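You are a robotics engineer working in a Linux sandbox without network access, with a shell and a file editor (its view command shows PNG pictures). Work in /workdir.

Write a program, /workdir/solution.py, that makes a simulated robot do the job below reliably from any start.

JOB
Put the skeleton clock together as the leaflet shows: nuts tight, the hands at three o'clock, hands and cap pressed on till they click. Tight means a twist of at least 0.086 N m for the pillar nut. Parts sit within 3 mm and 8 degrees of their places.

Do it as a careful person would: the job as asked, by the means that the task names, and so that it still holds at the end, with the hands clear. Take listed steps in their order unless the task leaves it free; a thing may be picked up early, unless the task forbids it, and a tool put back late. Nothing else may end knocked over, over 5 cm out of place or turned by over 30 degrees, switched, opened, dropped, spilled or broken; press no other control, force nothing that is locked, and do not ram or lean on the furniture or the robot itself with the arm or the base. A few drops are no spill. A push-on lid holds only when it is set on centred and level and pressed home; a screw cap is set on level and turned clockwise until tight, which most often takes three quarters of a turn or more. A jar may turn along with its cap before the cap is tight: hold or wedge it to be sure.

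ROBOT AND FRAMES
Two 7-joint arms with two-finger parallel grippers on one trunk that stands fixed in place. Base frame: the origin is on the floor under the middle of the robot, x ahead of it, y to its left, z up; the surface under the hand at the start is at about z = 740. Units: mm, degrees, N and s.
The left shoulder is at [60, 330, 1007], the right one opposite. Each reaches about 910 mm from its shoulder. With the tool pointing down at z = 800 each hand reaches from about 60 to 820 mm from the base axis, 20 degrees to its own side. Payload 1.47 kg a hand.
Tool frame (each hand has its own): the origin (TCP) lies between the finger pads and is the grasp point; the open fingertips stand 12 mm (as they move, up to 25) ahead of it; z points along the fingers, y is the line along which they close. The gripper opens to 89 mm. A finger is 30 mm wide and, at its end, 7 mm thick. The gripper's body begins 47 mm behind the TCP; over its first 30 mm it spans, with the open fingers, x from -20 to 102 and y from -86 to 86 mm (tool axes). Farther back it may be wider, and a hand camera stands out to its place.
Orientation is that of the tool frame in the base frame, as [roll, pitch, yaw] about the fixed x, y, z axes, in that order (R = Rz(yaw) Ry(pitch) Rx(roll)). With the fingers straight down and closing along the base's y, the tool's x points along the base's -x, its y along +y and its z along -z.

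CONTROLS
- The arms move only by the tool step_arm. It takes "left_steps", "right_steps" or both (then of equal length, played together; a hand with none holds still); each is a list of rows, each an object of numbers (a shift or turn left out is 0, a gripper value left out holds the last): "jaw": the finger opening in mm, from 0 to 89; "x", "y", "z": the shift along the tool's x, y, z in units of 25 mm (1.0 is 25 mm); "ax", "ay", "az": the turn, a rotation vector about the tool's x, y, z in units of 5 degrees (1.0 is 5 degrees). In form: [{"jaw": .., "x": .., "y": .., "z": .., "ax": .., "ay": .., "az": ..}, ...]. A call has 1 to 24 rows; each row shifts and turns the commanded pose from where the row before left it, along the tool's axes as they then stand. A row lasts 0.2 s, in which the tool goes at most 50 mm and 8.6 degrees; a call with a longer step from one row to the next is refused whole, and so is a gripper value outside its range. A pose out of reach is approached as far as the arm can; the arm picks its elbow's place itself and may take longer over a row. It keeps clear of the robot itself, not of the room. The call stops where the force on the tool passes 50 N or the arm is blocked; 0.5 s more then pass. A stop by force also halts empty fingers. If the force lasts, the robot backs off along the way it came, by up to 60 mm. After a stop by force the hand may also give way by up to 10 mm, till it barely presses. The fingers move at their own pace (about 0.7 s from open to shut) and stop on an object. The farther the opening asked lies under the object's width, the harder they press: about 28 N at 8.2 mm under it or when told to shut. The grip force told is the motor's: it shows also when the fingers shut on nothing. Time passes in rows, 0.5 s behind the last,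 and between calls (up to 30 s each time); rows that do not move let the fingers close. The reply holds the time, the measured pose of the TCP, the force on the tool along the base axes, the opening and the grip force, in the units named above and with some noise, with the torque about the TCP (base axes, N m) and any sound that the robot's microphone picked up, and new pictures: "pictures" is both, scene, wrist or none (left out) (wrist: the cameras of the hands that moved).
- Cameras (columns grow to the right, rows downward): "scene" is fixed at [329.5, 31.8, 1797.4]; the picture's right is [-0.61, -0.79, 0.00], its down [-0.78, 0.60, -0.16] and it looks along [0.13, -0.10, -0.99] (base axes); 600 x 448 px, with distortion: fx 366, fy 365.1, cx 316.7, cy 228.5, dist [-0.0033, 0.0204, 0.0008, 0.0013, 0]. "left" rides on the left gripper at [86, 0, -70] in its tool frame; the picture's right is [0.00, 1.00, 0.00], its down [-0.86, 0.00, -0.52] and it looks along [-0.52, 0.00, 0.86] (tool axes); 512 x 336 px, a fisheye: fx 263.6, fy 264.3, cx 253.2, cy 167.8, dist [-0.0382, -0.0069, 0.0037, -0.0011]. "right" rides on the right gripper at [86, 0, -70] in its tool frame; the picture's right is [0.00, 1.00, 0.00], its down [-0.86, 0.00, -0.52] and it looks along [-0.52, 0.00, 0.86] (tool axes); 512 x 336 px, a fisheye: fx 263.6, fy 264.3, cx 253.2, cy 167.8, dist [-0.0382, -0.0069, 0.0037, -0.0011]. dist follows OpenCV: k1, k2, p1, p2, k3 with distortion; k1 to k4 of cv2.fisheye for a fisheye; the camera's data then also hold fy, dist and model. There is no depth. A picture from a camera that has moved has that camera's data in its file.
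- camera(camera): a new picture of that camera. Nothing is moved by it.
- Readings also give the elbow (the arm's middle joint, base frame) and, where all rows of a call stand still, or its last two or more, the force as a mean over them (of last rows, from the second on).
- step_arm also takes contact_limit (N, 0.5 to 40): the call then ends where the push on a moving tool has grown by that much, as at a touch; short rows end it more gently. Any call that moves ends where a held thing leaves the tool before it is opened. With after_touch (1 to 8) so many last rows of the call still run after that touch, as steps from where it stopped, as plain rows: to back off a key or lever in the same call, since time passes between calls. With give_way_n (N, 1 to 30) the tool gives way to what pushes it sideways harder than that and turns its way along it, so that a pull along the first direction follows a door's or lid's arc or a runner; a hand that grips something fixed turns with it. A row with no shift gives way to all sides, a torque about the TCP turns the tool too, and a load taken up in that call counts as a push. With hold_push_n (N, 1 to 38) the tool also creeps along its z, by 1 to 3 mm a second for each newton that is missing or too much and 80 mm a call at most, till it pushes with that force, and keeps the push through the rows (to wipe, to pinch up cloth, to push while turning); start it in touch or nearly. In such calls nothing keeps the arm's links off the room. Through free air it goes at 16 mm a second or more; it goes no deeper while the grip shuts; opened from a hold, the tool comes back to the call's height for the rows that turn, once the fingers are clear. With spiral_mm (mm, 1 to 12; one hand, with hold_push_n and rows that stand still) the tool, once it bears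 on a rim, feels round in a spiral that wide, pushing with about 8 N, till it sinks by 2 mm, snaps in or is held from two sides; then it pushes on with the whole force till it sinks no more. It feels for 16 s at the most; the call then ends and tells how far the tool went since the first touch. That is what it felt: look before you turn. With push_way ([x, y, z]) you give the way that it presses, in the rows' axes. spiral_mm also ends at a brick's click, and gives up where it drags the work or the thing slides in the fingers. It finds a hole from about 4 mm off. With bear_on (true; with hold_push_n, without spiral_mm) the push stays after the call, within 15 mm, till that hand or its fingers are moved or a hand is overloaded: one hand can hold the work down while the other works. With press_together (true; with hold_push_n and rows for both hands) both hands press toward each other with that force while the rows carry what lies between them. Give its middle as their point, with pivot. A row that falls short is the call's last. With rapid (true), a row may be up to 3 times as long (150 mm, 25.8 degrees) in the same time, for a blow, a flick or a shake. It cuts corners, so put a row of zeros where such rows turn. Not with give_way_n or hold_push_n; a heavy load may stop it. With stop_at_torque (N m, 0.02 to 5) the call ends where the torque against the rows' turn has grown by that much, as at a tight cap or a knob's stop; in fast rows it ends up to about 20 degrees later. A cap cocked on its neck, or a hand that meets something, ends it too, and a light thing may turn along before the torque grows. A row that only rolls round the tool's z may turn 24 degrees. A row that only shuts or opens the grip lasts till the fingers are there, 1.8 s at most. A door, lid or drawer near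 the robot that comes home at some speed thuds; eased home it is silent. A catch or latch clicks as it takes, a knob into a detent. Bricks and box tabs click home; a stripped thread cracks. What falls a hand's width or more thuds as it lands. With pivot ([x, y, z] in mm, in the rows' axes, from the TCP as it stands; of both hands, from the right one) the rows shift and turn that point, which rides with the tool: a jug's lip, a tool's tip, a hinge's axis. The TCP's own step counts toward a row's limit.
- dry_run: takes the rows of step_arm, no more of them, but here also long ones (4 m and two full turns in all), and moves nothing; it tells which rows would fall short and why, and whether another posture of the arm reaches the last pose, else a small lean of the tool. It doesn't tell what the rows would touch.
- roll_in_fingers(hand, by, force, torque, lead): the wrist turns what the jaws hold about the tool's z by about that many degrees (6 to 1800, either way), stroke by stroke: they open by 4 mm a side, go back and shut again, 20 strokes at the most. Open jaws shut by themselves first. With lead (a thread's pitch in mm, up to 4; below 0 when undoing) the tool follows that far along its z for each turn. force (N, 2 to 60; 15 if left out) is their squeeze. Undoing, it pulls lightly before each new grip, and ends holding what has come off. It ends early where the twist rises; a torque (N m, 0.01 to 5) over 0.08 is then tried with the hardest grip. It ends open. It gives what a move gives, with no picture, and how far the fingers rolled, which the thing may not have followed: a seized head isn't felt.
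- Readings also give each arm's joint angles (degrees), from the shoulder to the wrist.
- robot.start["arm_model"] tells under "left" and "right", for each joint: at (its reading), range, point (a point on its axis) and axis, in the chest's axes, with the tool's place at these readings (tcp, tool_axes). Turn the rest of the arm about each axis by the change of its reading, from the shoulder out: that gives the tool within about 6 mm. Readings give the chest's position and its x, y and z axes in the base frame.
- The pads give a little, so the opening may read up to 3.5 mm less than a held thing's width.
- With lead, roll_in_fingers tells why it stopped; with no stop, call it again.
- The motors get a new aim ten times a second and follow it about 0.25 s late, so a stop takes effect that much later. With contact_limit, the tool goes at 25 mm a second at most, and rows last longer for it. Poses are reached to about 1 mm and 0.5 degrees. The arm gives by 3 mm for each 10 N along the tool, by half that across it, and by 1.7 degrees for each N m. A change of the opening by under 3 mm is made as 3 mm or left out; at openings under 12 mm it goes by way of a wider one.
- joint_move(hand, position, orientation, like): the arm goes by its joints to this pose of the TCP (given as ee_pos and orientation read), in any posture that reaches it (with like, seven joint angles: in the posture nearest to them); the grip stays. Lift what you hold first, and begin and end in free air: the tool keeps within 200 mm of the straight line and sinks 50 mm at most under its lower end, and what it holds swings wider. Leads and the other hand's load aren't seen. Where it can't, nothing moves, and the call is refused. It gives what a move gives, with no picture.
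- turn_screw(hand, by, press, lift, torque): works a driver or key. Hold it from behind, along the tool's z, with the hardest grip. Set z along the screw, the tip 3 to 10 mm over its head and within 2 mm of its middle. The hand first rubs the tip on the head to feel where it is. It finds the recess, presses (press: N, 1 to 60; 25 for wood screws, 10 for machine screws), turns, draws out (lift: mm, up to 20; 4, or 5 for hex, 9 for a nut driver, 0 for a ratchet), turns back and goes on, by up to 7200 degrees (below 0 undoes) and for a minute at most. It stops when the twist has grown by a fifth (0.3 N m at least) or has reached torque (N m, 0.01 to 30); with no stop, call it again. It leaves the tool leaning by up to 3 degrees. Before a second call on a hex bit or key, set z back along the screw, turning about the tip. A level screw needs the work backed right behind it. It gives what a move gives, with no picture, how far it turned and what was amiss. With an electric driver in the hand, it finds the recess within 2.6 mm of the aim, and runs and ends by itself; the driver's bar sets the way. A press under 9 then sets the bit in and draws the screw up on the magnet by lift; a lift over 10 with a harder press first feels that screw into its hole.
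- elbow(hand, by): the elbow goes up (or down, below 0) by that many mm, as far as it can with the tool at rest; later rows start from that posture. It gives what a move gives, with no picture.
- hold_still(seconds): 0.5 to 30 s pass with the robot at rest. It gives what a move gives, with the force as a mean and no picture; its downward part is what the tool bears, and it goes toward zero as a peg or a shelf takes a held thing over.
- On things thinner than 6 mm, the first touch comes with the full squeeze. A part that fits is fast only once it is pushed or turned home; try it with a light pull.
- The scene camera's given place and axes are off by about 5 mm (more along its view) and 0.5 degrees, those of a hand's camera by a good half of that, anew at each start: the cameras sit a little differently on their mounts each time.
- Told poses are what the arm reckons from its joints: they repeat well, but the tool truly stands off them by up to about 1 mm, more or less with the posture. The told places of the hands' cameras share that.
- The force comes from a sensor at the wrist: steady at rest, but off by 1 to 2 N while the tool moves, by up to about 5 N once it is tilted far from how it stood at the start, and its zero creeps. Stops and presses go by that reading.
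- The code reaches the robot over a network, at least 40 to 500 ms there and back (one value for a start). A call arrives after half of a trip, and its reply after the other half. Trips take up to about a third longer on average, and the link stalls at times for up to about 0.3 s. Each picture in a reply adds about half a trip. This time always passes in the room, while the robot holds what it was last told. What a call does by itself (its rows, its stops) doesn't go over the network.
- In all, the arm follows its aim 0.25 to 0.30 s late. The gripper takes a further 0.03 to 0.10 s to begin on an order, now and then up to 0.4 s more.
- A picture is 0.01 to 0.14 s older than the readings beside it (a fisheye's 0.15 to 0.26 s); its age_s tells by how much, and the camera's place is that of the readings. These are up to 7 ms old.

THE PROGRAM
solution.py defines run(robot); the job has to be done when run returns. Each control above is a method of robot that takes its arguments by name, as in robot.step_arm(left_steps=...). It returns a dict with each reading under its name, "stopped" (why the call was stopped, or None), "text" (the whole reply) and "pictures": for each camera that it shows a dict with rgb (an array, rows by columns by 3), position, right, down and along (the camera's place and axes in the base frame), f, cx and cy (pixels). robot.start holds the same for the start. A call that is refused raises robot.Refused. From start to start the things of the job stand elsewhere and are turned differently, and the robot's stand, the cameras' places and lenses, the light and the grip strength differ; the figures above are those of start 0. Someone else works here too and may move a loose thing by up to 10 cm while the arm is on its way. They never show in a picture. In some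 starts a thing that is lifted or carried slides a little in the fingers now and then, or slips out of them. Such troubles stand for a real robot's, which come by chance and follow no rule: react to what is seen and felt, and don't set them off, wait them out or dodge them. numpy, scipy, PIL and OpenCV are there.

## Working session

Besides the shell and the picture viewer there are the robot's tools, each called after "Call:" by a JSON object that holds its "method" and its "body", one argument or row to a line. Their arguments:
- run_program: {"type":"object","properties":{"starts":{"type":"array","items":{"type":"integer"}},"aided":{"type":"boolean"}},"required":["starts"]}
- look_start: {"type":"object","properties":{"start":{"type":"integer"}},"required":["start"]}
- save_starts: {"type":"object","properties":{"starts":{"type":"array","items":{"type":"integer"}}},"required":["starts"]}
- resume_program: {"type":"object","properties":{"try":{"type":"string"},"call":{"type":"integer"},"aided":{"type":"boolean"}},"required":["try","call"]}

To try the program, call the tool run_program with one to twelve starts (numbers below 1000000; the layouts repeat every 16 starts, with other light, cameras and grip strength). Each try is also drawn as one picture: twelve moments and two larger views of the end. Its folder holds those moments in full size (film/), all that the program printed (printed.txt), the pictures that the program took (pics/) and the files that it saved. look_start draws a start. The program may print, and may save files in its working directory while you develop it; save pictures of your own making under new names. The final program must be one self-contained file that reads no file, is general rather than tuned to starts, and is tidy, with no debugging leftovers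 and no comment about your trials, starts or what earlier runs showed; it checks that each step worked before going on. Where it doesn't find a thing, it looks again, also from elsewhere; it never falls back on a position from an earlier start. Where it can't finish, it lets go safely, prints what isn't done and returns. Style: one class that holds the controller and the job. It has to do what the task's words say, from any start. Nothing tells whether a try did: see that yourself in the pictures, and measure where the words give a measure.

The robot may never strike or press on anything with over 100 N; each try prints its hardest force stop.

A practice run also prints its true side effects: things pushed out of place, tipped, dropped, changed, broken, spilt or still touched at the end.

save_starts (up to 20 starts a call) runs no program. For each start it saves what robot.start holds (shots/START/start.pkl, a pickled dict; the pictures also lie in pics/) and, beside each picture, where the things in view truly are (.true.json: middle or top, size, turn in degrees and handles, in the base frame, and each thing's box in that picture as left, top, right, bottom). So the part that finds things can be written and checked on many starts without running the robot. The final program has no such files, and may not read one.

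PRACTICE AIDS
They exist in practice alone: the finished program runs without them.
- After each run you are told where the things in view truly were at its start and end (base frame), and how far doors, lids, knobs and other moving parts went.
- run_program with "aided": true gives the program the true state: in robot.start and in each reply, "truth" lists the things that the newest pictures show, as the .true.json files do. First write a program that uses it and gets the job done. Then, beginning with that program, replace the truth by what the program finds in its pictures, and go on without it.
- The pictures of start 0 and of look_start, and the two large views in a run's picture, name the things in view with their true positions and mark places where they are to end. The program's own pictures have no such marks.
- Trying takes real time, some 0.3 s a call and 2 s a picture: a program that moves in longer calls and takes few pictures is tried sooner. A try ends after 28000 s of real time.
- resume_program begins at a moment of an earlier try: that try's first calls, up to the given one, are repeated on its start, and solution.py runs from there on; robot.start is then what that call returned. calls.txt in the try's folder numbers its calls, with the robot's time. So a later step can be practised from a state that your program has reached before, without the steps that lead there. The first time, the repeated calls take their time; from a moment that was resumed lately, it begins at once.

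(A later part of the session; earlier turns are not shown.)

```bash
cd /workdir && wc -l src/*.py && grep -n "def hand_boxes" -A40 src/b_arm.py
```

```text
    80 src/a_geom.py
   131 src/b_arm.py
   131 src/c_shapes.py
   114 src/d_kit.py
   147 src/e_vision.py
   353 src/f_search.py
   177 src/g_plan.py
   889 src/h_job.py
  2022 total
104:def hand_boxes(jaw):
105-    """Boxes round the fingers at this opening, then those round the hand's body."""
106-    tip, pad = tip_at(jaw), jaw / 2
107-    finger = np.array([[[-15.5, pad, tip - 13], [15.5, pad + 7.5, tip]],
108-                       [[-16, pad, tip - 38], [16, pad + 12, tip - 13]],
109-                       [[-20, pad - 1, tip - 55], [20, pad + 20, tip - 38]],
110-                       [[-20, 7, -50], [20, pad + 36, tip - 46]]])
111-    return np.concatenate([finger, np.sort(finger * (1, -1, 1), axis=1), HAND_BODY])
112-
113-
114-def corners(boxes):
115-    return np.stack([np.c_[boxes[:, i, 0], boxes[:, j, 1], boxes[:, k, 2]]
116-                     for i in (0, 1) for j in (0, 1) for k in (0, 1)], 1).reshape(-1, 3)
117-
118-
119-def box_distance(boxes, points):
120-    """Least distance from the points to the boxes; below zero if one lies inside."""
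121-    if not len(points):
122-        return np.inf
123-    excess = np.abs(points[:, None] - boxes.mean(1)) - (boxes[:, 1] - boxes[:, 0]) / 2
124-    return (np.linalg.norm(np.maximum(excess, 0), axis=2) + np.minimum(excess.max(2), 0)).min()
125-
126-
127-def behind_boxes(boxes, points, eye):
128-    """Which points are hidden from the eye by one of the boxes."""
129-    times = (boxes[None] - points[:, None, None]) / (eye - points + 1e-9)[:, None, None]
130-    enter, leave = times.min(2).max(2), times.max(2).min(2)
131-    return ((enter < leave) & (leave > .005) & (enter < 1)).any(1)
```

```bash
cd /workdir && grep -n "hand_boxes" src/*.py && cat mk.sh && ls
```

```text
src/b_arm.py:104:def hand_boxes(jaw):
src/e_vision.py:55:    into, boxes = inverse(view.tool), hand_boxes(view.jaw)[:9] + np.array([[-1, 0, -1], [1, 0, .5]])
src/g_plan.py:78:    boxes = hand_boxes(round(jaw))
src/g_plan.py:111:    options, hand = [], corners(hand_boxes(round(grip.width) + 10))
src/g_plan.py:133:    kept = kept[(tools[kept, 2, :3] @ corners(hand_boxes(20)).T).min(1) + tools[kept, 2, 3] > TABLE - 2]
src/g_plan.py:140:        shut = box_distance(hand_boxes(grip.width + 1.6)[:8], carry(inverse(grip.pose), part.shape.cloud))
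src/g_plan.py:154:    ground, fingers = points[:, 2].min(), corners(hand_boxes(0))
#!/bin/sh
# mk.sh dev [try call] | final
cd /workdir; cat src/[a-h]_*.py > solution.py
if [ "$1" = dev ]; then cat dev/hooks.py >> solution.py; [ -n "$2" ] && echo "RESUME=('$2',$3)" >> solution.py; fi
python -c "import ast;ast.parse(open('solution.py').read())" && wc -l solution.py
dev
mk.sh
pics
runs
shots
solution.py
src
start0
v
```

```bash
cd /workdir && cat src/b_arm.py src/g_plan.py
```

```text
# ---------------------------------------------------------------- arms and hands

SIDE = {'left': 1, 'right': -1}
SHOULDER = {hand: np.array([60., 330. * side, 1007.]) for hand, side in SIDE.items()}
ARM_LENGTH, WRIST_BACK, WRIST_ASIDE = 649., 247., 76.
HOME_JOINTS = [0., -45., 0., 148., 0., 77., 0.]
ROLL_LIMIT = 150.
BERTH, BERTH_RADIUS = np.array([340., 330.]), 200.          # where the idle left hand waits, and the room it needs
TRUNK_FRONT = 225.          # the wrist stays ahead of this
CAMERA_AT, CAMERA_PITCH = np.array([86., 0., -70.]), 31.2
WIDE_OPEN = 89.

# Boxes round the hand's rigid body in the tool frame: low corner, high corner.
HAND_BODY = np.array([[[-26, -52, -75], [38, 52, -47]],        # palm
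                      [[-62, -52, -150], [40, 52, -75]],       # drive
                      [[70, -19, -104], [113, 19, -57]],       # camera
                      [[35, -12, -132], [85, 12, -90]],        # its bracket
                      [[-46, -46, -205], [46, 46, -150]],      # flange
                      [[-62, -62, -300], [62, 62, -205]]], float)


def downward(at, yaw, lean=(0., 0., 0.)):
    """A tool pose: fingers down, camera toward the heading `yaw`, then leant by a rotation vector."""
    cos, sin = polar(1, yaw)
    return nudged(frame(at, [[cos, sin, 0], [sin, -cos, 0], [0, 0, -1]]), np.r_[0, 0, 0, lean])


def bearing(hand, tool):
    return heading(tool[:3, 3] - WRIST_BACK * tool[:3, 2] - SHOULDER[hand])


def coordinates(hand, tool):
    """Place, lean and yaw of a tool pose, the yaw counted so that it never wraps within the wrist's range."""
    lean = unit(np.cross(-Z, tool[:3, 2])) * math.acos(np.clip(-tool[2, 2], -1, 1))
    yaw, ahead = heading(nudged(tool, np.r_[0, 0, 0, -lean])[:, 0]), bearing(hand, tool)
    return np.r_[tool[:3, 3], lean, ahead + wrap(yaw - ahead)]


def roll_of(hand, tool):
    return coordinates(hand, tool)[6] - bearing(hand, tool)


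def spare_reach(hand, tool):
    """By how many mm the arm could go further at this pose, or at each of a stack of poses."""
    tcp, along = tool[..., :3, 3], tool[..., :3, 2]
    wrist = tcp - WRIST_BACK * along
    back = SHOULDER[hand] - wrist
    stretch = np.hypot((back * along).sum(-1), np.linalg.norm(np.cross(back, along), axis=-1) - WRIST_ASIDE)
    apart = [np.linalg.norm(point[..., :2] - BERTH * (1, -SIDE[hand]), axis=-1) for point in (tcp, wrist)]
    margins = [ARM_LENGTH - stretch, stretch - 150, np.min(apart, 0) - BERTH_RADIUS, wrist[..., 0] - TRUNK_FRONT]
    return np.min(margins, 0)


def reachable(hand, tool, spare=6.):
    return spare_reach(hand, tool) > spare and abs(roll_of(hand, tool)) < ROLL_LIMIT


def drawn_in(hand, tool, spare=10.):
    """The pose, brought level toward the shoulder until it is in reach."""
    inward = unit((SHOULDER[hand] - tool[:3, 3]) * (1, 1, 0))
    for _ in range(100):
        if spare_reach(hand, tool) > spare or np.linalg.norm((SHOULDER[hand] - tool[:3, 3])[:2]) < 450:
            break
        tool = shift(*2 * inward) @ tool
    return tool


def between(hand, start, goal, step=45., swing=8., descent=14.):
    """Poses from start (left out) to goal, at most `step` mm, `swing` degrees and `descent` mm downward apart."""
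    first, last = coordinates(hand, start), coordinates(hand, goal)
    change = last - first
    angle = math.hypot(math.degrees(np.linalg.norm(change[3:6])), change[6])
    count = math.ceil(max(1, np.linalg.norm(change[:3]) / step, angle / swing, -change[2] / descent))
    return [downward(c[:3], c[6], c[3:6]) for c in first + np.outer(np.arange(1, count + 1) / count, change)]


def filled_in(start, poses):
    """The poses, with more put in wherever two lie farther apart than one row may go."""
    for pose in poses:
        count = math.ceil(max(1, *np.divide(gap(start, pose), (48, 8.4))))
        yield from (nudged(start, twist_between(start, pose) * index / count) for index in range(1, count))
        yield pose
        start = pose


def rows_through(start, poses):
    rows = []
    for pose in poses:
        step = inverse(start) @ pose
        values = np.r_[step[:3, 3] / 25, np.degrees(rotvec(step[:3, :3])) / 5]
        rows.append(dict(zip(('x', 'y', 'z', 'ax', 'ay', 'az'), values.tolist())))
        start = pose
    return rows


def tip_at(jaw):
    """How far the fingertips stand ahead of the TCP at this opening."""
    return math.sqrt(55 ** 2 - (jaw / 2 - 9) ** 2) - 30.6


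@functools.lru_cache(64)
def hand_boxes(jaw):
    """Boxes round the fingers at this opening, then those round the hand's body."""
    tip, pad = tip_at(jaw), jaw / 2
    finger = np.array([[[-15.5, pad, tip - 13], [15.5, pad + 7.5, tip]],
                       [[-16, pad, tip - 38], [16, pad + 12, tip - 13]],
                       [[-20, pad - 1, tip - 55], [20, pad + 20, tip - 38]],
                       [[-20, 7, -50], [20, pad + 36, tip - 46]]])
    return np.concatenate([finger, np.sort(finger * (1, -1, 1), axis=1), HAND_BODY])


def corners(boxes):
    return np.stack([np.c_[boxes[:, i, 0], boxes[:, j, 1], boxes[:, k, 2]]
                     for i in (0, 1) for j in (0, 1) for k in (0, 1)], 1).reshape(-1, 3)


def box_distance(boxes, points):
    """Least distance from the points to the boxes; below zero if one lies inside."""
    if not len(points):
        return np.inf
    excess = np.abs(points[:, None] - boxes.mean(1)) - (boxes[:, 1] - boxes[:, 0]) / 2
    return (np.linalg.norm(np.maximum(excess, 0), axis=2) + np.minimum(excess.max(2), 0)).min()


def behind_boxes(boxes, points, eye):
    """Which points are hidden from the eye by one of the boxes."""
    times = (boxes[None] - points[:, None, None]) / (eye - points + 1e-9)[:, None, None]
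    enter, leave = times.min(2).max(2), times.max(2).min(2)
    return ((enter < leave) & (leave > .005) & (enter < 1)).any(1)


# ---------------------------------------------------------------- grips and room

HORIZON = 25.          # clearances beyond this many mm are all alike
TIGHT = .3
MOST_LEAN = 62
PUSH = 45.          # the length of a stroke that pushes a part aside


def waist(width, low, high, tips=None, at=(0, 0), spins=range(0, 360, 15)):
    """A place to grip: its width, the heights between which the pads bear, the fingertips' height when fitting."""
    return Record(width=width, low=low, high=high, tips=tips, at=at, spins=spins)


WAISTS = {
    'spring barrel': [waist(12, 13, 39, 28), waist(42.6, 3, 13)],
    'great wheel': [waist(12, 18, 39, 29), waist(12, 5, 16), waist(48, 16, 18)],
    'copper wheel': [waist(12, 23, 39, 29.5), waist(12, 0, 14.5), waist(40, 21, 23)],
    'escape wheel': [waist(12, 28, 39, 30.8), waist(12, 0, 19), waist(31.2, 26, 28)],
    'blued anchor': [waist(12, 28.4, 39, 31), waist(12, 0, 26)],
    'front plate': [waist(15, 0, 3.9, .5, np.multiply(at, .55), (heading(at), heading(at) + 180)) for at in PILLARS[1:]]
                   + [waist(15, 0, 3.9, .5, (0, -39), (90, -90))],
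    'pillar nut': [waist(20, 0, 11, 2.5)],
    'small wheel': [waist(12, 1.5, 13.5, 5), waist(31.4, 0, 1.5)],
    'hour wheel': [waist(12, 6, 24.8, 15), waist(38, 4, 6)],
    'enamel dial': [waist(33.6, 0, 8.2, 1.5, polar(69, angle), (angle + 90, angle - 90))
                    for angle in range(0, 360, 30)],
    **{name: [waist(13.4, 0, 8.6),          # to fit it, one fingertip lies over the root of the blade
              waist(13.4, 0, 8.6, 3., spins=[way + side + off for side in (90, -90) for off in range(-30, 31, 15)])]
       for name, way in HANDS.items()},
    'centre cap': [waist(13.6, 0, 8, 2)],
    'clock': [waist(4.6, FLOOR, CENTRE_TOP, 62)] + [waist(11, FLOOR, 60, 45, at) for at in PILLARS]
             + [waist(10, FLOOR, 80, 62, at) for at in DIAL_POSTS],
}


def straight_grips(name):
    """Grips from above along the part's bore, each a tool pose in the part's frame."""
    return [Record(pose=downward((*place.at, place.tips + tip_at(place.width)), spin), width=place.width)
            for place in WAISTS[name] if place.tips for spin in place.spins]


def grips_round(place):
    """Grips across a waist: the pose, its lean about the closing line, and how unsafe it is."""
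    tip, length = tip_at(place.width), place.high - place.low
    line, inset = np.outer(np.linspace(place.low, place.high, 20), Z), min(2, length / 2)
    for height in np.linspace(place.low + inset, place.high - inset, 1 + int(length / 7) + (length > 4)):
        for lean, aside, depth in itertools.product(range(-180, 180, 12), (-12, -6, 0, 6, 12), (.5, 3, 6.5)):
            pose = downward((0, 0, height), 0) @ turn(Y, lean) @ shift(aside, 0, depth - tip)
            x, _, z = carry(inverse(pose), line).T
            borne = length * ((np.abs(x) < 14.5) & (z < tip) & (z > tip - 22)).mean()
            if borne > min(3, .7 * length):
                yield pose, lean, 10 / (borne + 1) + abs(aside) / 16 + .6 / (depth + .3)


@functools.lru_cache(None)
def slanted_grips(name):
    """All grips of a part as stacks: tool poses, widths, how unsafe each is, the least cost of setting down."""
    poses, facts = [], []
    for place in WAISTS[name]:
        spins = np.array([shift(*place.at) @ turn(Z, spin) for spin in place.spins])
        for pose, lean, risk in grips_round(place):
            undone = min(abs(lean), 56)
            poses.append(spins @ pose)
            facts += [(place.width, risk, (undone / 30) ** 2 + (abs(lean) - undone) / 4)] * len(spins)
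    if name in SMALL:
        height = SHAPES[name].high.max()
        for spin, side, aside, depth in itertools.product(range(0, 360, 12), (90, -90), (-10, 0, 10), (0, 2.5)):
            across_faces = shift(z=height / 2) @ turn(Z, spin) @ turn(X, side)
            poses.append([across_faces @ shift(aside, 0, depth - tip_at(height))])
            facts.append((height, 2 - depth / 3 + abs(aside) / 16, 90 / 4))
    return (np.vstack(poses), *np.array(facts).T)


def clearance(tool, jaw, things, load=None, floor=-np.inf):
    """Least distance from the hand, and its load, to the table and the things; gives up early below `floor`."""
    boxes = hand_boxes(round(jaw))
    points = carry(tool, corners(boxes))
    if load:
        points = np.vstack([points, carry(tool @ load.pose, load.part.shape.cloud[::3])])
    least, into = min(points[:, 2].min() - TABLE, HORIZON), inverse(tool)
    for thing in things:
        if least < floor:
            break
        near = points[np.linalg.norm(points - middle_of(thing), axis=1) < thing.shape.extent + least + 60]
        for stride in (13, 1) if len(near) else ():
            cloud = carry(into @ thing.pose, thing.shape.cloud[::stride])
            close = (np.abs(cloud - (25, 0, -140)) < np.add((88, 81, 165), least)).all(1)
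            least = min(least, box_distance(boxes, cloud[close]))
            if least < floor:
                return least
        near = carry(inverse(thing.pose), near)
        near = near[near[:, 2] < thing.shape.high.max() + least]
        least = min(least, distance_to(thing.shape, near).min()) if len(near) else least
    return least


def stance(hand, tool, width, things, openings=(16, 8)):
    """What it costs to bring the open fingers to this pose, and the opening to use; infinite if it can't be done."""
    if not (reachable(hand, tool) and reachable(hand, shift(z=12) @ tool, 2)):
        return np.inf, None
    room, jaw = max((clearance(tool, width + extra, things, floor=TIGHT), width + extra) for extra in openings)
    if room < TIGHT:
        return np.inf, None
    return 6 / min(room, 6) - 1 + (roll_of(hand, tool) / 110) ** 2 + 10 / spare_reach(hand, tool), jaw


def setting_down(shape, grip):
    """How to let a held part down as near to upright as may be: the cost, the tool's lean and its height."""
    options, hand = [], corners(hand_boxes(round(grip.width) + 10))
    for lean in range(-60, 61, 4):
        tool = downward((0, 0, 0), 0) @ turn(Y, lean)
        part = tool @ inverse(grip.pose)
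        foot = (shape.cloud @ part[2, :3]).min() + part[2, 3]
        drop = max(0, foot - (hand @ tool[2, :3]).min() + 1.5)
        options.append(((lean / 30) ** 2 + tilt_of(part) / 4 + drop / 2.5 + max(drop - 4, 0), lean, drop - foot))
    return min(options)


def tried_before(tool, tried):
    return any(np.less(gap(tool, other), (8, 20)).all() for other in tried)


def best_grip(hand, part, things, bound, avoid=()):
    """The cheapest way for this hand to pick the part up so that it can be stood up elsewhere, if under the bound."""
    poses, widths, risks, least_down = slanted_grips(part.name)
    spin = turn(Z, 0 if part.name in KEYED else heading(part.pose[2, :2]))
    tools = part.pose @ spin @ poses
    tilts = np.degrees(np.arccos(np.clip(-tools[:, 2, 2], -1, 1)))
    costs = risks + (tilts / 30) ** 2 + least_down
    kept = np.flatnonzero((tilts < MOST_LEAN) & (spare_reach(hand, tools) > 6))
    kept = kept[(tools[kept, 2, :3] @ corners(hand_boxes(20)).T).min(1) + tools[kept, 2, 3] > TABLE - 2]
    things = sorted([part, *things], key=lambda thing: np.linalg.norm(middle_of(thing) - middle_of(part)))
    best = None
    for index in kept[np.argsort(costs[kept])]:
        if costs[index] > bound:
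            break
        tool, grip = tools[index], Record(pose=spin @ poses[index], width=widths[index])
        shut = box_distance(hand_boxes(grip.width + 1.6)[:8], carry(inverse(grip.pose), part.shape.cloud))
        if shut < .5 or tried_before(tool, avoid):
            continue
        cost, jaw = stance(hand, tool, grip.width, things)
        if costs[index] + cost < bound:
            cost += costs[index] - least_down[index] + setting_down(part.shape, grip)[0]
            if cost < bound:
                bound, best = cost, Record(hand=hand, grip=grip, jaw=jaw, cost=cost)
    return best


def best_push(part, things, area):
    """A stroke with shut fingertips that pushes the part to where it has more room, if there is one."""
    points, body = carry(part.pose, part.shape.cloud), carry(part.pose, part.shape.middle * Z)
    ground, fingers = points[:, 2].min(), corners(hand_boxes(0))
    others = np.vstack([carry(thing.pose, thing.shape.cloud) for thing in things])
    standing = cKDTree(others[(others[:, 2] > ground + 4) & (others[:, 2] < ground + 45), :2])
    leans = [(0, 0, 0)] + [(*polar(.4, angle), 0) for angle in range(0, 360, 60)]
    holds = [(0, 0), (180, 0), *itertools.product((90, -90), (0, 11, -11))]
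    options = []
    for angle in range(0, 360, 10):
        way = np.r_[polar(1, angle), 0]
        rooms = [standing.query((points + length * way)[:, :2])[0].min() for length in np.linspace(0, PUSH, 7)]
        goal = (body + PUSH * way)[:2]
        if min(rooms) > min(rooms[0], 3) - 1 and (area[0] + 60 < goal).all() and (goal < area[1] - 60).all():
            gain = min(standing.query(goal)[0], 60) - way[0] * max(body[0] - 700, 0) / 4
            options += [(8 * np.linalg.norm(lean) + abs(aside) / 2 - gain, way,
                         downward(aside * np.cross(Z, way), angle + yaw, lean) @ shift(z=-tip_at(0)))
                        for yaw, aside in holds for lean in leans]
    for _, way, tool in sorted(options, key=lambda option: option[0]):
        tool = shift(*body[:2], ground + 2.5 - carry(tool, fingers)[:, 2].min()) @ tool
        starts = (shift(*-back * way) @ tool for back in range(14, 80, 4))
        start = next((start for start in starts if clearance(start, 0, [part], floor=1.5) > 1.5), None)
        for hand in SIDE if start is not None else ():
            stations = [start @ shift(z=-40)] + [shift(*length * way) @ start for length in (0, PUSH / 2, PUSH)]
            if all(reachable(hand, pose) and clearance(pose, 0, things, floor=.5) > .5 for pose in stations):
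                return Record(hand=hand, stations=stations)
    return None
```

```bash
cd /workdir && sed -n 1,450p src/h_job.py
```

```text
# ---------------------------------------------------------------- the controller and the job

HOME = {hand: downward((310, 330 * side, 1000), 0) for hand, side in SIDE.items()}
SURVEY_LINES = {'right': (-350, -190, -30), 'left': (130, 290)}
SURVEY_POSTS = ((470, 0), (550, 20), (670, 31), (790, 31))          # the camera's x and the tool's lean
SURVEY_HEIGHT, LOOKOUT, LOOKOUT_SLANTS = 1000, np.array([520, 0, 1220]), (20, -6)
ALL_ROUND = ((-125, 42), (-65, 28), (0, 0), (0, 30), (65, 28), (125, 42))
WORK_AREA = np.array([[-390, -305], [310, 685]])                    # corners, from the peg board's middle
ROOM, CLEAR_HEIGHT = 18., 940.
NUT_TWIST, NUT_PITCH, HARDEST_PUSH, MOST_SKEW = .15, .8, 40., 8.
PECKS = [(0, 0)] + [polar(radius, angle) for radius in (1.2, 2.3) for angle in (180, 0, 120, 300, 240, 60)]
ATTEMPTS = 20


class Clockmaker:
    """Puts the clock together, one arm at a time. A RuntimeError stands for a setback that may be tried again."""

    def __init__(self, robot):
        self.robot, self.state = robot, robot.start
        self.hand = self.aim = self.load = self.clock = None
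        self.mounts = {hand: np.eye(4) for hand in SIDE}
        self.fixtures, self.parts, self.steps_left = {}, [], list(STEPS)
        self.barred, self.failed_grips, self.outlook, self.askew = [], [], None, {}
        self.surveys, self.faint, self.ready, self.placed, self.clicked = 0, FAINT, False, None, False

    # ------------------------------------------------------------ what is known

    def tool(self):
        axes = Rotation.from_euler('xyz', self.state[self.hand + '_orientation'], degrees=True).as_matrix()
        return frame(self.state[self.hand + '_ee_pos'], axes)

    def jaw(self):
        return self.state[self.hand + '_grip_width']

    def force(self):
        return np.array(self.state[self.hand + '_wrist_force'])

    def hands(self):
        """Both hands, the working one first."""
        return sorted(SIDE, key=lambda hand: hand != self.hand)

    def things(self, *without):
        known = [self.clock, *self.fixtures.values(), *self.parts]
        return [thing for thing in known if thing and not any(thing is other for other in without)]

    def forget(self, part):
        self.parts = [other for other in self.parts if other is not part]

    def doubt(self, part):
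        """Takes a find for false, so that the search goes on elsewhere."""
        self.forget(part)
        self.barred.append(part)

    def missing(self):
        names = [step.name for step in self.steps_left]
        for part in self.parts:
            names.remove(part.name)
        return names

    def work_area(self):
        return WORK_AREA + self.fixtures['peg board'].pose[:2, 3]

    # ------------------------------------------------------------ moving

    def order(self, control, **arguments):
        """Calls one of the robot's controls and tells why it stopped early, if it did."""
        try:
            self.state = getattr(self.robot, control)(**arguments)
        except self.robot.Refused as refusal:
            raise RuntimeError(f'the robot refused {control}: {refusal}') from None
        if self.steps_left and self.steps_left[0].name in PUSHED:
            self.clicked |= any(sound in str(self.state.get('heard')) for sound in ('snap', 'click'))
        if self.state['stopped']:
            self.aim = self.tool()
        return self.state['stopped'] or ''

    def play(self, poses=(), jaw=None, still=0, **options):
        """Takes the working hand through the poses and tells whether a touch ended that."""
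        poses = list(filled_in(self.aim, poses))
        for first in range(0, max(len(poses), 1), 24):
            rows = rows_through(self.aim, poses[first:first + 24]) + [{} for _ in range(still)]
            if jaw is not None:
                rows[0]['jaw'] = float(jaw)
            self.aim = [self.aim, *poses[first:first + 24]][-1]
            stopped = self.order('step_arm', **{self.hand + '_steps': rows}, **options)
            if self.load and ('left the tool' in stopped or self.jaw() < self.load.width - 4):
                part = self.let_go()
                if part.name in SMALL:
                    self.forget(part)
                raise RuntimeError(f'the {part.name} slipped out of the fingers')
            if 'contact_limit' in options and 'as much as was asked' in stopped:
                return True
            if 'left the tool' in stopped:
                return False
            if stopped:
                raise RuntimeError(stopped)
            if np.greater(gap(self.tool(), self.aim), (12, 6)).any():
                self.aim = self.tool()
                raise RuntimeError('the arm fell short of its goal')
        return False

    def shove(self, goal):
        """One step of the commanded pose against something that doesn't give."""
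        rows, self.aim = rows_through(self.aim, [goal]), goal
        return self.order('step_arm', **{self.hand + '_steps': rows + [{}]})

    def move(self, goal, step=45., jaw=None, route=None):
        """Goes to the goal, straight or by the route, and checks that it got there."""
        def arrived():
            return np.less(gap(self.tool(), goal), (2.5, 2)).all()

        for _ in range(3):
            self.play(route or between(self.hand, self.aim, goal, step), jaw)
            if not arrived():
                self.play(still=1)
            if arrived():
                self.aim = nudged(goal, .2 * twist_between(goal, self.tool()))
                return
            self.aim, route = self.tool(), None
        raise RuntimeError('the arm fell short of its goal')

    def joints(self):
        return self.state[self.hand + '_joint angles']

    def move_by_joints(self, goal, like):
        angles = Rotation.from_matrix(goal[:3, :3]).as_euler('xyz', degrees=True)
        self.order('joint_move', hand=self.hand, position=goal[:3, 3].tolist(), orientation=angles.tolist(), like=like)
        self.aim = self.tool()

    def relax(self):
        """Takes an arm whose elbow has sunk or whose wrist has wound up back to its plain posture at home."""
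        _, _, upper_arm, _, forearm, wrist, roll = self.joints()
        if max(abs(upper_arm), abs(forearm)) > 75 or wrist < 0 or abs(roll) > 165:
            heights = np.arange(self.aim[2, 3], CLEAR_HEIGHT, 20) + 20 - self.aim[2, 3]
            with contextlib.suppress(RuntimeError):
                self.play([drawn_in(self.hand, shift(z=height) @ self.aim, 25) for height in heights], still=1)
            try:
                self.move_by_joints(HOME[self.hand], HOME_JOINTS)
            except RuntimeError:
                with contextlib.suppress(RuntimeError):
                    self.play(between(self.hand, self.aim, HOME[self.hand]), still=1)
                self.move_by_joints(HOME[self.hand], HOME_JOINTS)

    def feel(self, goal, force, step=2.):
        return self.play(between(self.hand, self.aim, goal, step), contact_limit=force)

    def rise(self, height):
        self.move(drawn_in(self.hand, shift(z=height) @ self.aim, 3), 12)

    def lift(self, height):
        """Raises the load gently, stepping away from what it rubs on, and lets go of it if it stays caught."""
        top = self.aim[2, 3] + height
        for _ in range(5):
            if not self.feel(drawn_in(self.hand, shift(z=top - self.aim[2, 3]) @ self.aim, 3), 6, 4):
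                return
            self.play([shift(*np.clip(.5 * self.force()[:2], -2, 2)) @ self.aim], still=1)
        raise RuntimeError(f'the {self.release().name} is caught')

    def back_off(self, distance):
        self.move(drawn_in(self.hand, self.aim @ shift(z=-distance), 3), 12)

    def set_jaw(self, jaw):
        self.play(jaw=jaw, still=1)

    def open_fingers(self, jaw):
        for _ in range(3):
            if self.jaw() < jaw - 2:
                self.set_jaw(jaw)

    def travel(self, goal, jaw=None):
        """Goes up, across and down to the goal, by the lowest way that keeps clear of everything."""
        def leg(*stations):
            return [drawn_in(self.hand, pose, 3) for start, end in zip(stations, stations[1:])
                    for pose in between(self.hand, start, end, 35)]

        if not self.load:
            self.relax()
        things, widths = self.things(), {round(self.jaw()), round(self.jaw() if jaw is None else jaw)}
        for inward, height in itertools.product((0, 160), (0, 830, 870, 910, 950, 1000)):
            first, last = (shift(z=max(height - end[2, 3], 0)) @ end for end in (self.aim, goal))
            ways = [shift(x=-inward * (end[0, 3] > 600)) @ end for end in (first, last)] if inward else []
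            across = leg(first, *ways, last)
            if all(clearance(pose, width, things, self.load, ROOM) >= ROOM
                   for pose in [first, *across] for width in widths):
                break
        if height > self.aim[2, 3]:
            self.play(leg(self.aim, first))
        self.move(goal, jaw=jaw, route=across + (leg(last, goal) if height > goal[2, 3] else []))

    def park(self):
        self.travel(HOME[self.hand], WIDE_OPEN)
        self.move_by_joints(HOME[self.hand], HOME_JOINTS)

    def use(self, hand):
        if hand != self.hand:
            self.park()
            self.hand = hand
            self.aim = self.tool()

    # ------------------------------------------------------------ looking

    def look(self):
        self.play(still=1, pictures='wrist')
        return view_from(self.state['pictures'][self.hand], self.tool(), self.jaw(), self.mounts[self.hand])

    def look_round(self, place, distance=175, angles=((-80, 28), (0, 28), (80, 28))):
        """Views of a place from several sides, each given by the tool's roll and the camera's slant."""
        views, outward = [], heading(place - SHOULDER[self.hand])
        for roll, slant in angles[::-1 if roll_of(self.hand, self.aim) > 0 else 1]:
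            for farther, lean in itertools.product((0, 35, 80), range(0, 49, 6)):
                camera = (shift(*place) @ turn(Z, outward) @ turn(Y, -lean) @ downward((0, 0, 0), roll)
                          @ turn(Y, -slant) @ shift(z=-distance - farther))
                tool = camera @ turn(Y, CAMERA_PITCH) @ shift(*-CAMERA_AT)
                if (reachable(self.hand, tool, 14) and tool[1, 3] < self.work_area()[1, 1] - 60
                        and clearance(tool, WIDE_OPEN, self.things(), floor=ROOM) > ROOM + 2):
                    self.travel(tool, WIDE_OPEN)
                    views.append(self.look())
                    break
        return views

    def look_out(self):
        """Views of the whole table from high up, always from the same place, with the parts known by then."""
        place, views = LOOKOUT + (self.work_area()[:, 1].mean() + 30 * SIDE[self.hand]) * Y, []
        for slant in LOOKOUT_SLANTS:
            self.travel(downward(place, 0) @ turn(Y, CAMERA_PITCH - slant) @ shift(*-CAMERA_AT), WIDE_OPEN)
            self.play(still=1)
            views.append(self.look())
        return Record(hand=self.hand, views=views, eye=place, parts=[Record(**vars(part)) for part in self.parts])

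    def scan(self):
        """Views of the whole table by both hands, from other places each time."""
        views, aside = {}, (0, 55, -45)[self.surveys % 3]
        self.surveys += 1
        for hand in self.hands():
            self.use(hand)
            views[hand] = []
            for line, y in enumerate(SURVEY_LINES[hand]):
                for x, lean in SURVEY_POSTS[::-1 if line % 2 else 1]:
                    camera = downward((x - abs(aside) * .7, y + aside, SURVEY_HEIGHT), 0) @ turn(Y, lean)
                    self.travel(drawn_in(hand, camera @ shift(*-CAMERA_AT)), WIDE_OPEN)
                    views[hand].append(self.look())
        return views

    def find_large_things(self, views):
        """Finds the clock, the peg board, the rack, the dial and the plate, as far as they are still apart."""
        sheet, found = overview(views, np.array([620, 0, TABLE + 14]), (440, 600), 3.5), {}
        left = [step.name for step in self.steps_left]
        for name, shape, height, yaws in (('enamel dial', SHAPES['enamel dial'], 12, [0]),
                                          ('clock', CLOCK, 0, range(0, 45, 5)),
                                          ('peg board', PEG_BOARD, 0, range(0, 360, 4)),
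                                          ('front plate', SHAPES['front plate'], 12, range(0, 360, 6)),
                                          ('rack', RACK, 0, range(0, 360, 4))):
            if name not in LARGE or name in left:
                found[name] = find_large(name, shape, TABLE + height, yaws, sheet, views, list(found.values()),
                                         LOOSE if name in LARGE else STANDING)
        return found

    def calibrate_camera(self, survey_views):
        """Finds how the working hand's camera sits on its mount, from views all round the clock."""
        views = self.look_round(self.clock.pose[:3, 3] + 57 * Z, 235, ALL_ROUND)
        _, mount = calibrate([self.clock], views, np.eye(4), (6, 4, 3, 2, 2, 1.4, 1.4, 1, 1))
        seen = fit(CLOCK, self.clock.pose, views, STANDING, (), WIDE_SPANS)
        if seen.share < CHANCE:
            raise RuntimeError('the clock is not where it was')
        self.clock.pose, self.clock.share = seen.pose, seen.share
        _, self.mounts[self.hand] = calibrate([self.clock], views + survey_views, mount, (2, 1.4, 1, 1))

    def get_ready(self):
        """Surveys the table, calibrates both cameras and finds everything."""
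        for hand in SIDE:
            self.hand = hand
            self.move_by_joints(HOME[hand], HOME_JOINTS)
        scans = self.scan()
        views = [*scans['left'], *scans['right']]
        found = self.find_large_things(views)
        self.clock = found['clock']
        self.clock.pose = turned_clock(self.clock, views, ())
        self.fixtures = {'peg board': found['peg board'], 'rack': found['rack'], 'leaflet': find_leaflet(views)}
        for hand in self.hands():
            self.use(hand)
            self.calibrate_camera(scans[hand])
        self.take_stock(views)
        self.ready = True

    def take_stock(self, views):
        """Renews all that is known from views of the whole table."""
        found = self.find_large_things(views)
        self.fixtures.update({name: found[name] for name in ('peg board', 'rack')})
        self.parts = [part for part in self.parts if part.name in SMALL]
        for name in LARGE:
            if name in found and found[name].share > FAINT:
                self.parts.append(settle_large(found[name], views, self.things()))
        low, high = self.work_area()
        self.review(views, (low + high) / 2, (high - low) / 2, self.faint, SMALL)

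    def spots_in(self, views, centre, half):
        """Busy places in an area that no known thing accounts for."""
        board, (low, high) = self.fixtures['peg board'], self.work_area()
        marks = carry(board.pose, [(*at, 0) for at in PEGS + list(itertools.product((133, -133), (80, -80)))])
        return [spot for spot in busy_spots(views, np.r_[centre, TABLE + 10], half, self.things(*self.parts))
                if (low < spot[:2]).all() and (spot[:2] < high).all()
                and np.linalg.norm((marks - spot)[:, :2], axis=1).min() > 6
                and not any(covers(thing, spot, 5) for thing in self.things(board))]

    def levels(self):
        """The heights over the table at which something may come to lie on the clock."""
        return [level for name, level in LEVELS.items() if all(step.name != name for step in self.steps_left)]

    def spots_on_clock(self):
        return [carry(self.clock.pose, (x, y, level + 10)) for level in self.levels()
                for x, y in itertools.product(range(-72, 73, 36), repeat=2) if math.hypot(x, y) < 90]

    def review(self, views, centre, half, faint, names=()):
        """Checks the small parts known in an area, then looks there for those gone and the named ones, if missing."""
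        names = list(names)
        for part in self.parts:
            close = views_of(views, middle_of(part), 4, [self.clock])
            if part.name in SMALL and len(close) > 1 and (np.abs(middle_of(part)[:2] - centre) < half).all():
                self.forget(part)
                result = settle(part.name, part.pose, close, self.things(), tilt_of(part.pose) > 9)
                if result.share > min(self.faint, .8 * part.share):
                    self.parts.append(result)
                else:
                    names.append(part.name)
        wanted = [name for name in self.missing() if name in names and name in SMALL]
        if wanted:
            spots = self.spots_in(views, centre, half)
            self.parts += search(wanted, spots, views, self.things(), self.barred, faint)

    def hand_for(self, place):
        """The working hand if it reaches the place, or else the one that comes nearer."""
        return max(SIDE, key=lambda hand: min(spare_reach(hand, downward(place, 0)), 0) + 40 * (hand == self.hand))

    def examine(self, part):
        """Looks closely where a part is thought to be. Gives it as now seen, or None if it isn't there."""
        place = carry(part.pose, part.shape.middle * (.4, .4, 1))
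        faint = FAINT if part.name in LARGE else np.clip(part.share - .06, TRACE, self.faint)
        self.use(self.hand_for(place + 60 * Z))
        views = self.look_round(place, 175 + 60 * (part.name in LARGE))
        self.forget(part)
        if part.name in LARGE:
            seen = [settle_large(part, views, self.things())]
        else:
            self.review(views, place[:2], (75, 75), PLAIN)
            foot = np.r_[place[:2], carry(part.pose, part.shape.cloud)[:, 2].min() + 10]
            spots = [foot] + self.spots_in(views, place[:2], (34, 34))[:3]
            seen = search([part.name], spots, views, self.things(), [], faint, part)
        if not seen or seen[0].share < faint:
            self.doubt(part)
            self.review(views, place[:2], (140, 140), PLAIN, [part.name])
            return None
        if part.name == NUT and seen[0].pose[:3, 2] @ part.pose[:3, 2] < 0:
            seen[0].pose = turned_over(seen[0])
        if part.name in HANDS:
            seen[0].pose = laid_down(seen[0], views, self.things())
        self.parts += seen
        return seen[0]

    def known(self, name):
        return [part for part in self.parts if part.name == name]

    def trace(self, name):
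        """Looks for a lost part where the table has changed during the step, and last where such a part stood."""
        self.use(self.outlook.hand)
        before, now, (low, high) = self.outlook, self.look_out(), self.work_area()
        leads = [(0, FAINT, np.r_[middle_of(part)[:2], TABLE + 10]) for part in before.parts if part.name == name
                 and not any(covers(other, middle_of(part), 9) for other in now.parts)]
        centre = np.r_[(low + high) / 2, TABLE + 10]
        for spot, amount in changed_spots(before.views, now.views, centre, (high - low) / 2):
            explained = any(covers(part, spot, 14) for part in before.parts + now.parts)
            leads.append((.3 * amount, FAINT, spot) if explained else (amount, TRACE, spot))
        finds = []
        for _, faint, spot in sorted(leads, key=lambda lead: -lead[0])[:4]:
            ray, aside = now.eye - spot, np.linalg.norm(spot[:2] - self.clock.pose[:2, 3])
            spots = [spot + ray * level / ray[2] for level in [0] * int(aside > 80) + self.levels() * int(aside < 115)]
            self.use(self.hand_for(spot + 60 * Z))
            finds += search([name], spots, self.look_round(np.mean(spots, 0)), self.things(), self.barred, faint)
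            if finds and finds[-1].share > PLAIN:
                break
        self.parts += sorted(finds, key=lambda find: find.share)[-1:]

    def hunt(self, name):
        """Searches the table for a part, then the clock, then closely the places that nothing accounts for."""
        views, (low, high) = sum(self.scan().values(), []), self.work_area()
        self.take_stock(views)
        if name in LARGE or self.known(name):
            return
        spots = [spot for spot in self.spots_in(views, (low + high) / 2, (high - low) / 2)
                 if not any(covers(part, spot, 9) for part in self.parts)]
        self.use(self.hand_for(self.clock.pose[:3, 3] + 200 * Z))
        views = self.look_round(self.clock.pose[:3, 3] + 40 * Z, 235, ALL_ROUND)
        self.parts += search([name], self.spots_on_clock(), views, self.things(), self.barred, self.faint)
        for _ in range(4):
            if spots and not self.known(name):
                self.examine(thing_of(name, SHAPES[name], shift(*spots[0][:2], TABLE)))
                spots = [spot for spot in spots if np.linalg.norm(spot - spots[0]) > 60]

    def locate(self, step):
        """The part for the step, freshly seen from close by. If it is lost, ever fainter signs of it will do."""
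        def trouble(part):
            on_pin = np.linalg.norm((part.pose - self.seat_of(step))[:2, 3]) < 6
            on_clock = np.linalg.norm((part.pose - self.clock.pose)[:2, 3]) < 90
            return tilt_of(part.pose) + part.pose[0, 3] / 20 - 400 * on_pin - 200 * on_clock

        traced = step.name in LARGE
        for _ in range(12):
            if step.name in self.missing() and not traced:
                traced = True
                self.trace(step.name)
            if self.known(step.name):
                part = self.examine(min(self.known(step.name), key=trouble))
                if part:
                    return part
            else:
                self.hunt(step.name)
                if not self.known(step.name):
                    self.barred, traced = [], step.name in LARGE
                self.faint = max(self.faint - .03, TRACE)
        raise LookupError(f'the {step.name} is nowhere to be seen')

    def check_clock(self, view, others):
        """Renews the clock's pose from the working hand's present view."""
        level = shift(*self.clock.pose[:2, 3], TABLE) @ turn(Z, heading(self.clock.pose[:, 0]))
        seen = max((fit(self.clock.shape, level, [view], STANDING, others, spans) for spans in (SPANS, WIDE_SPANS)),
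                   key=merit_of)
        self.clock.share = seen.share
        if seen.share < CHANCE:
            raise RuntimeError('the clock is not where it was')
        self.clock.pose = seen.pose

    def find_clock(self):
        """Finds the clock anew, near where it stood or else anywhere on the table."""
        for attempt in range(3):
            centre = self.clock.pose[:3, 3]
            views = sum(self.scan().values(), []) if attempt else self.look_round(centre + 40 * Z, 260)
            sheet = overview(views, centre + 14 * Z, (260, 260), 3.5)
            found = find_large('clock', CLOCK, TABLE, range(0, 45, 5), sheet, views, ())
            self.clock.pose = turned_clock(thing_of('clock', self.clock.shape, found.pose), views, ())
            views = self.look_round(self.clock.pose[:3, 3] + 57 * Z, 235)
            seen = fit(self.clock.shape, self.clock.pose, views, STANDING, (), WIDE_SPANS)
            self.clock.pose, self.clock.share = seen.pose, seen.share
            if seen.share > CHANCE:
                return
        raise LookupError('the clock is nowhere to be seen')

    # ------------------------------------------------------------ planning

    def seat_of(self, step):
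```

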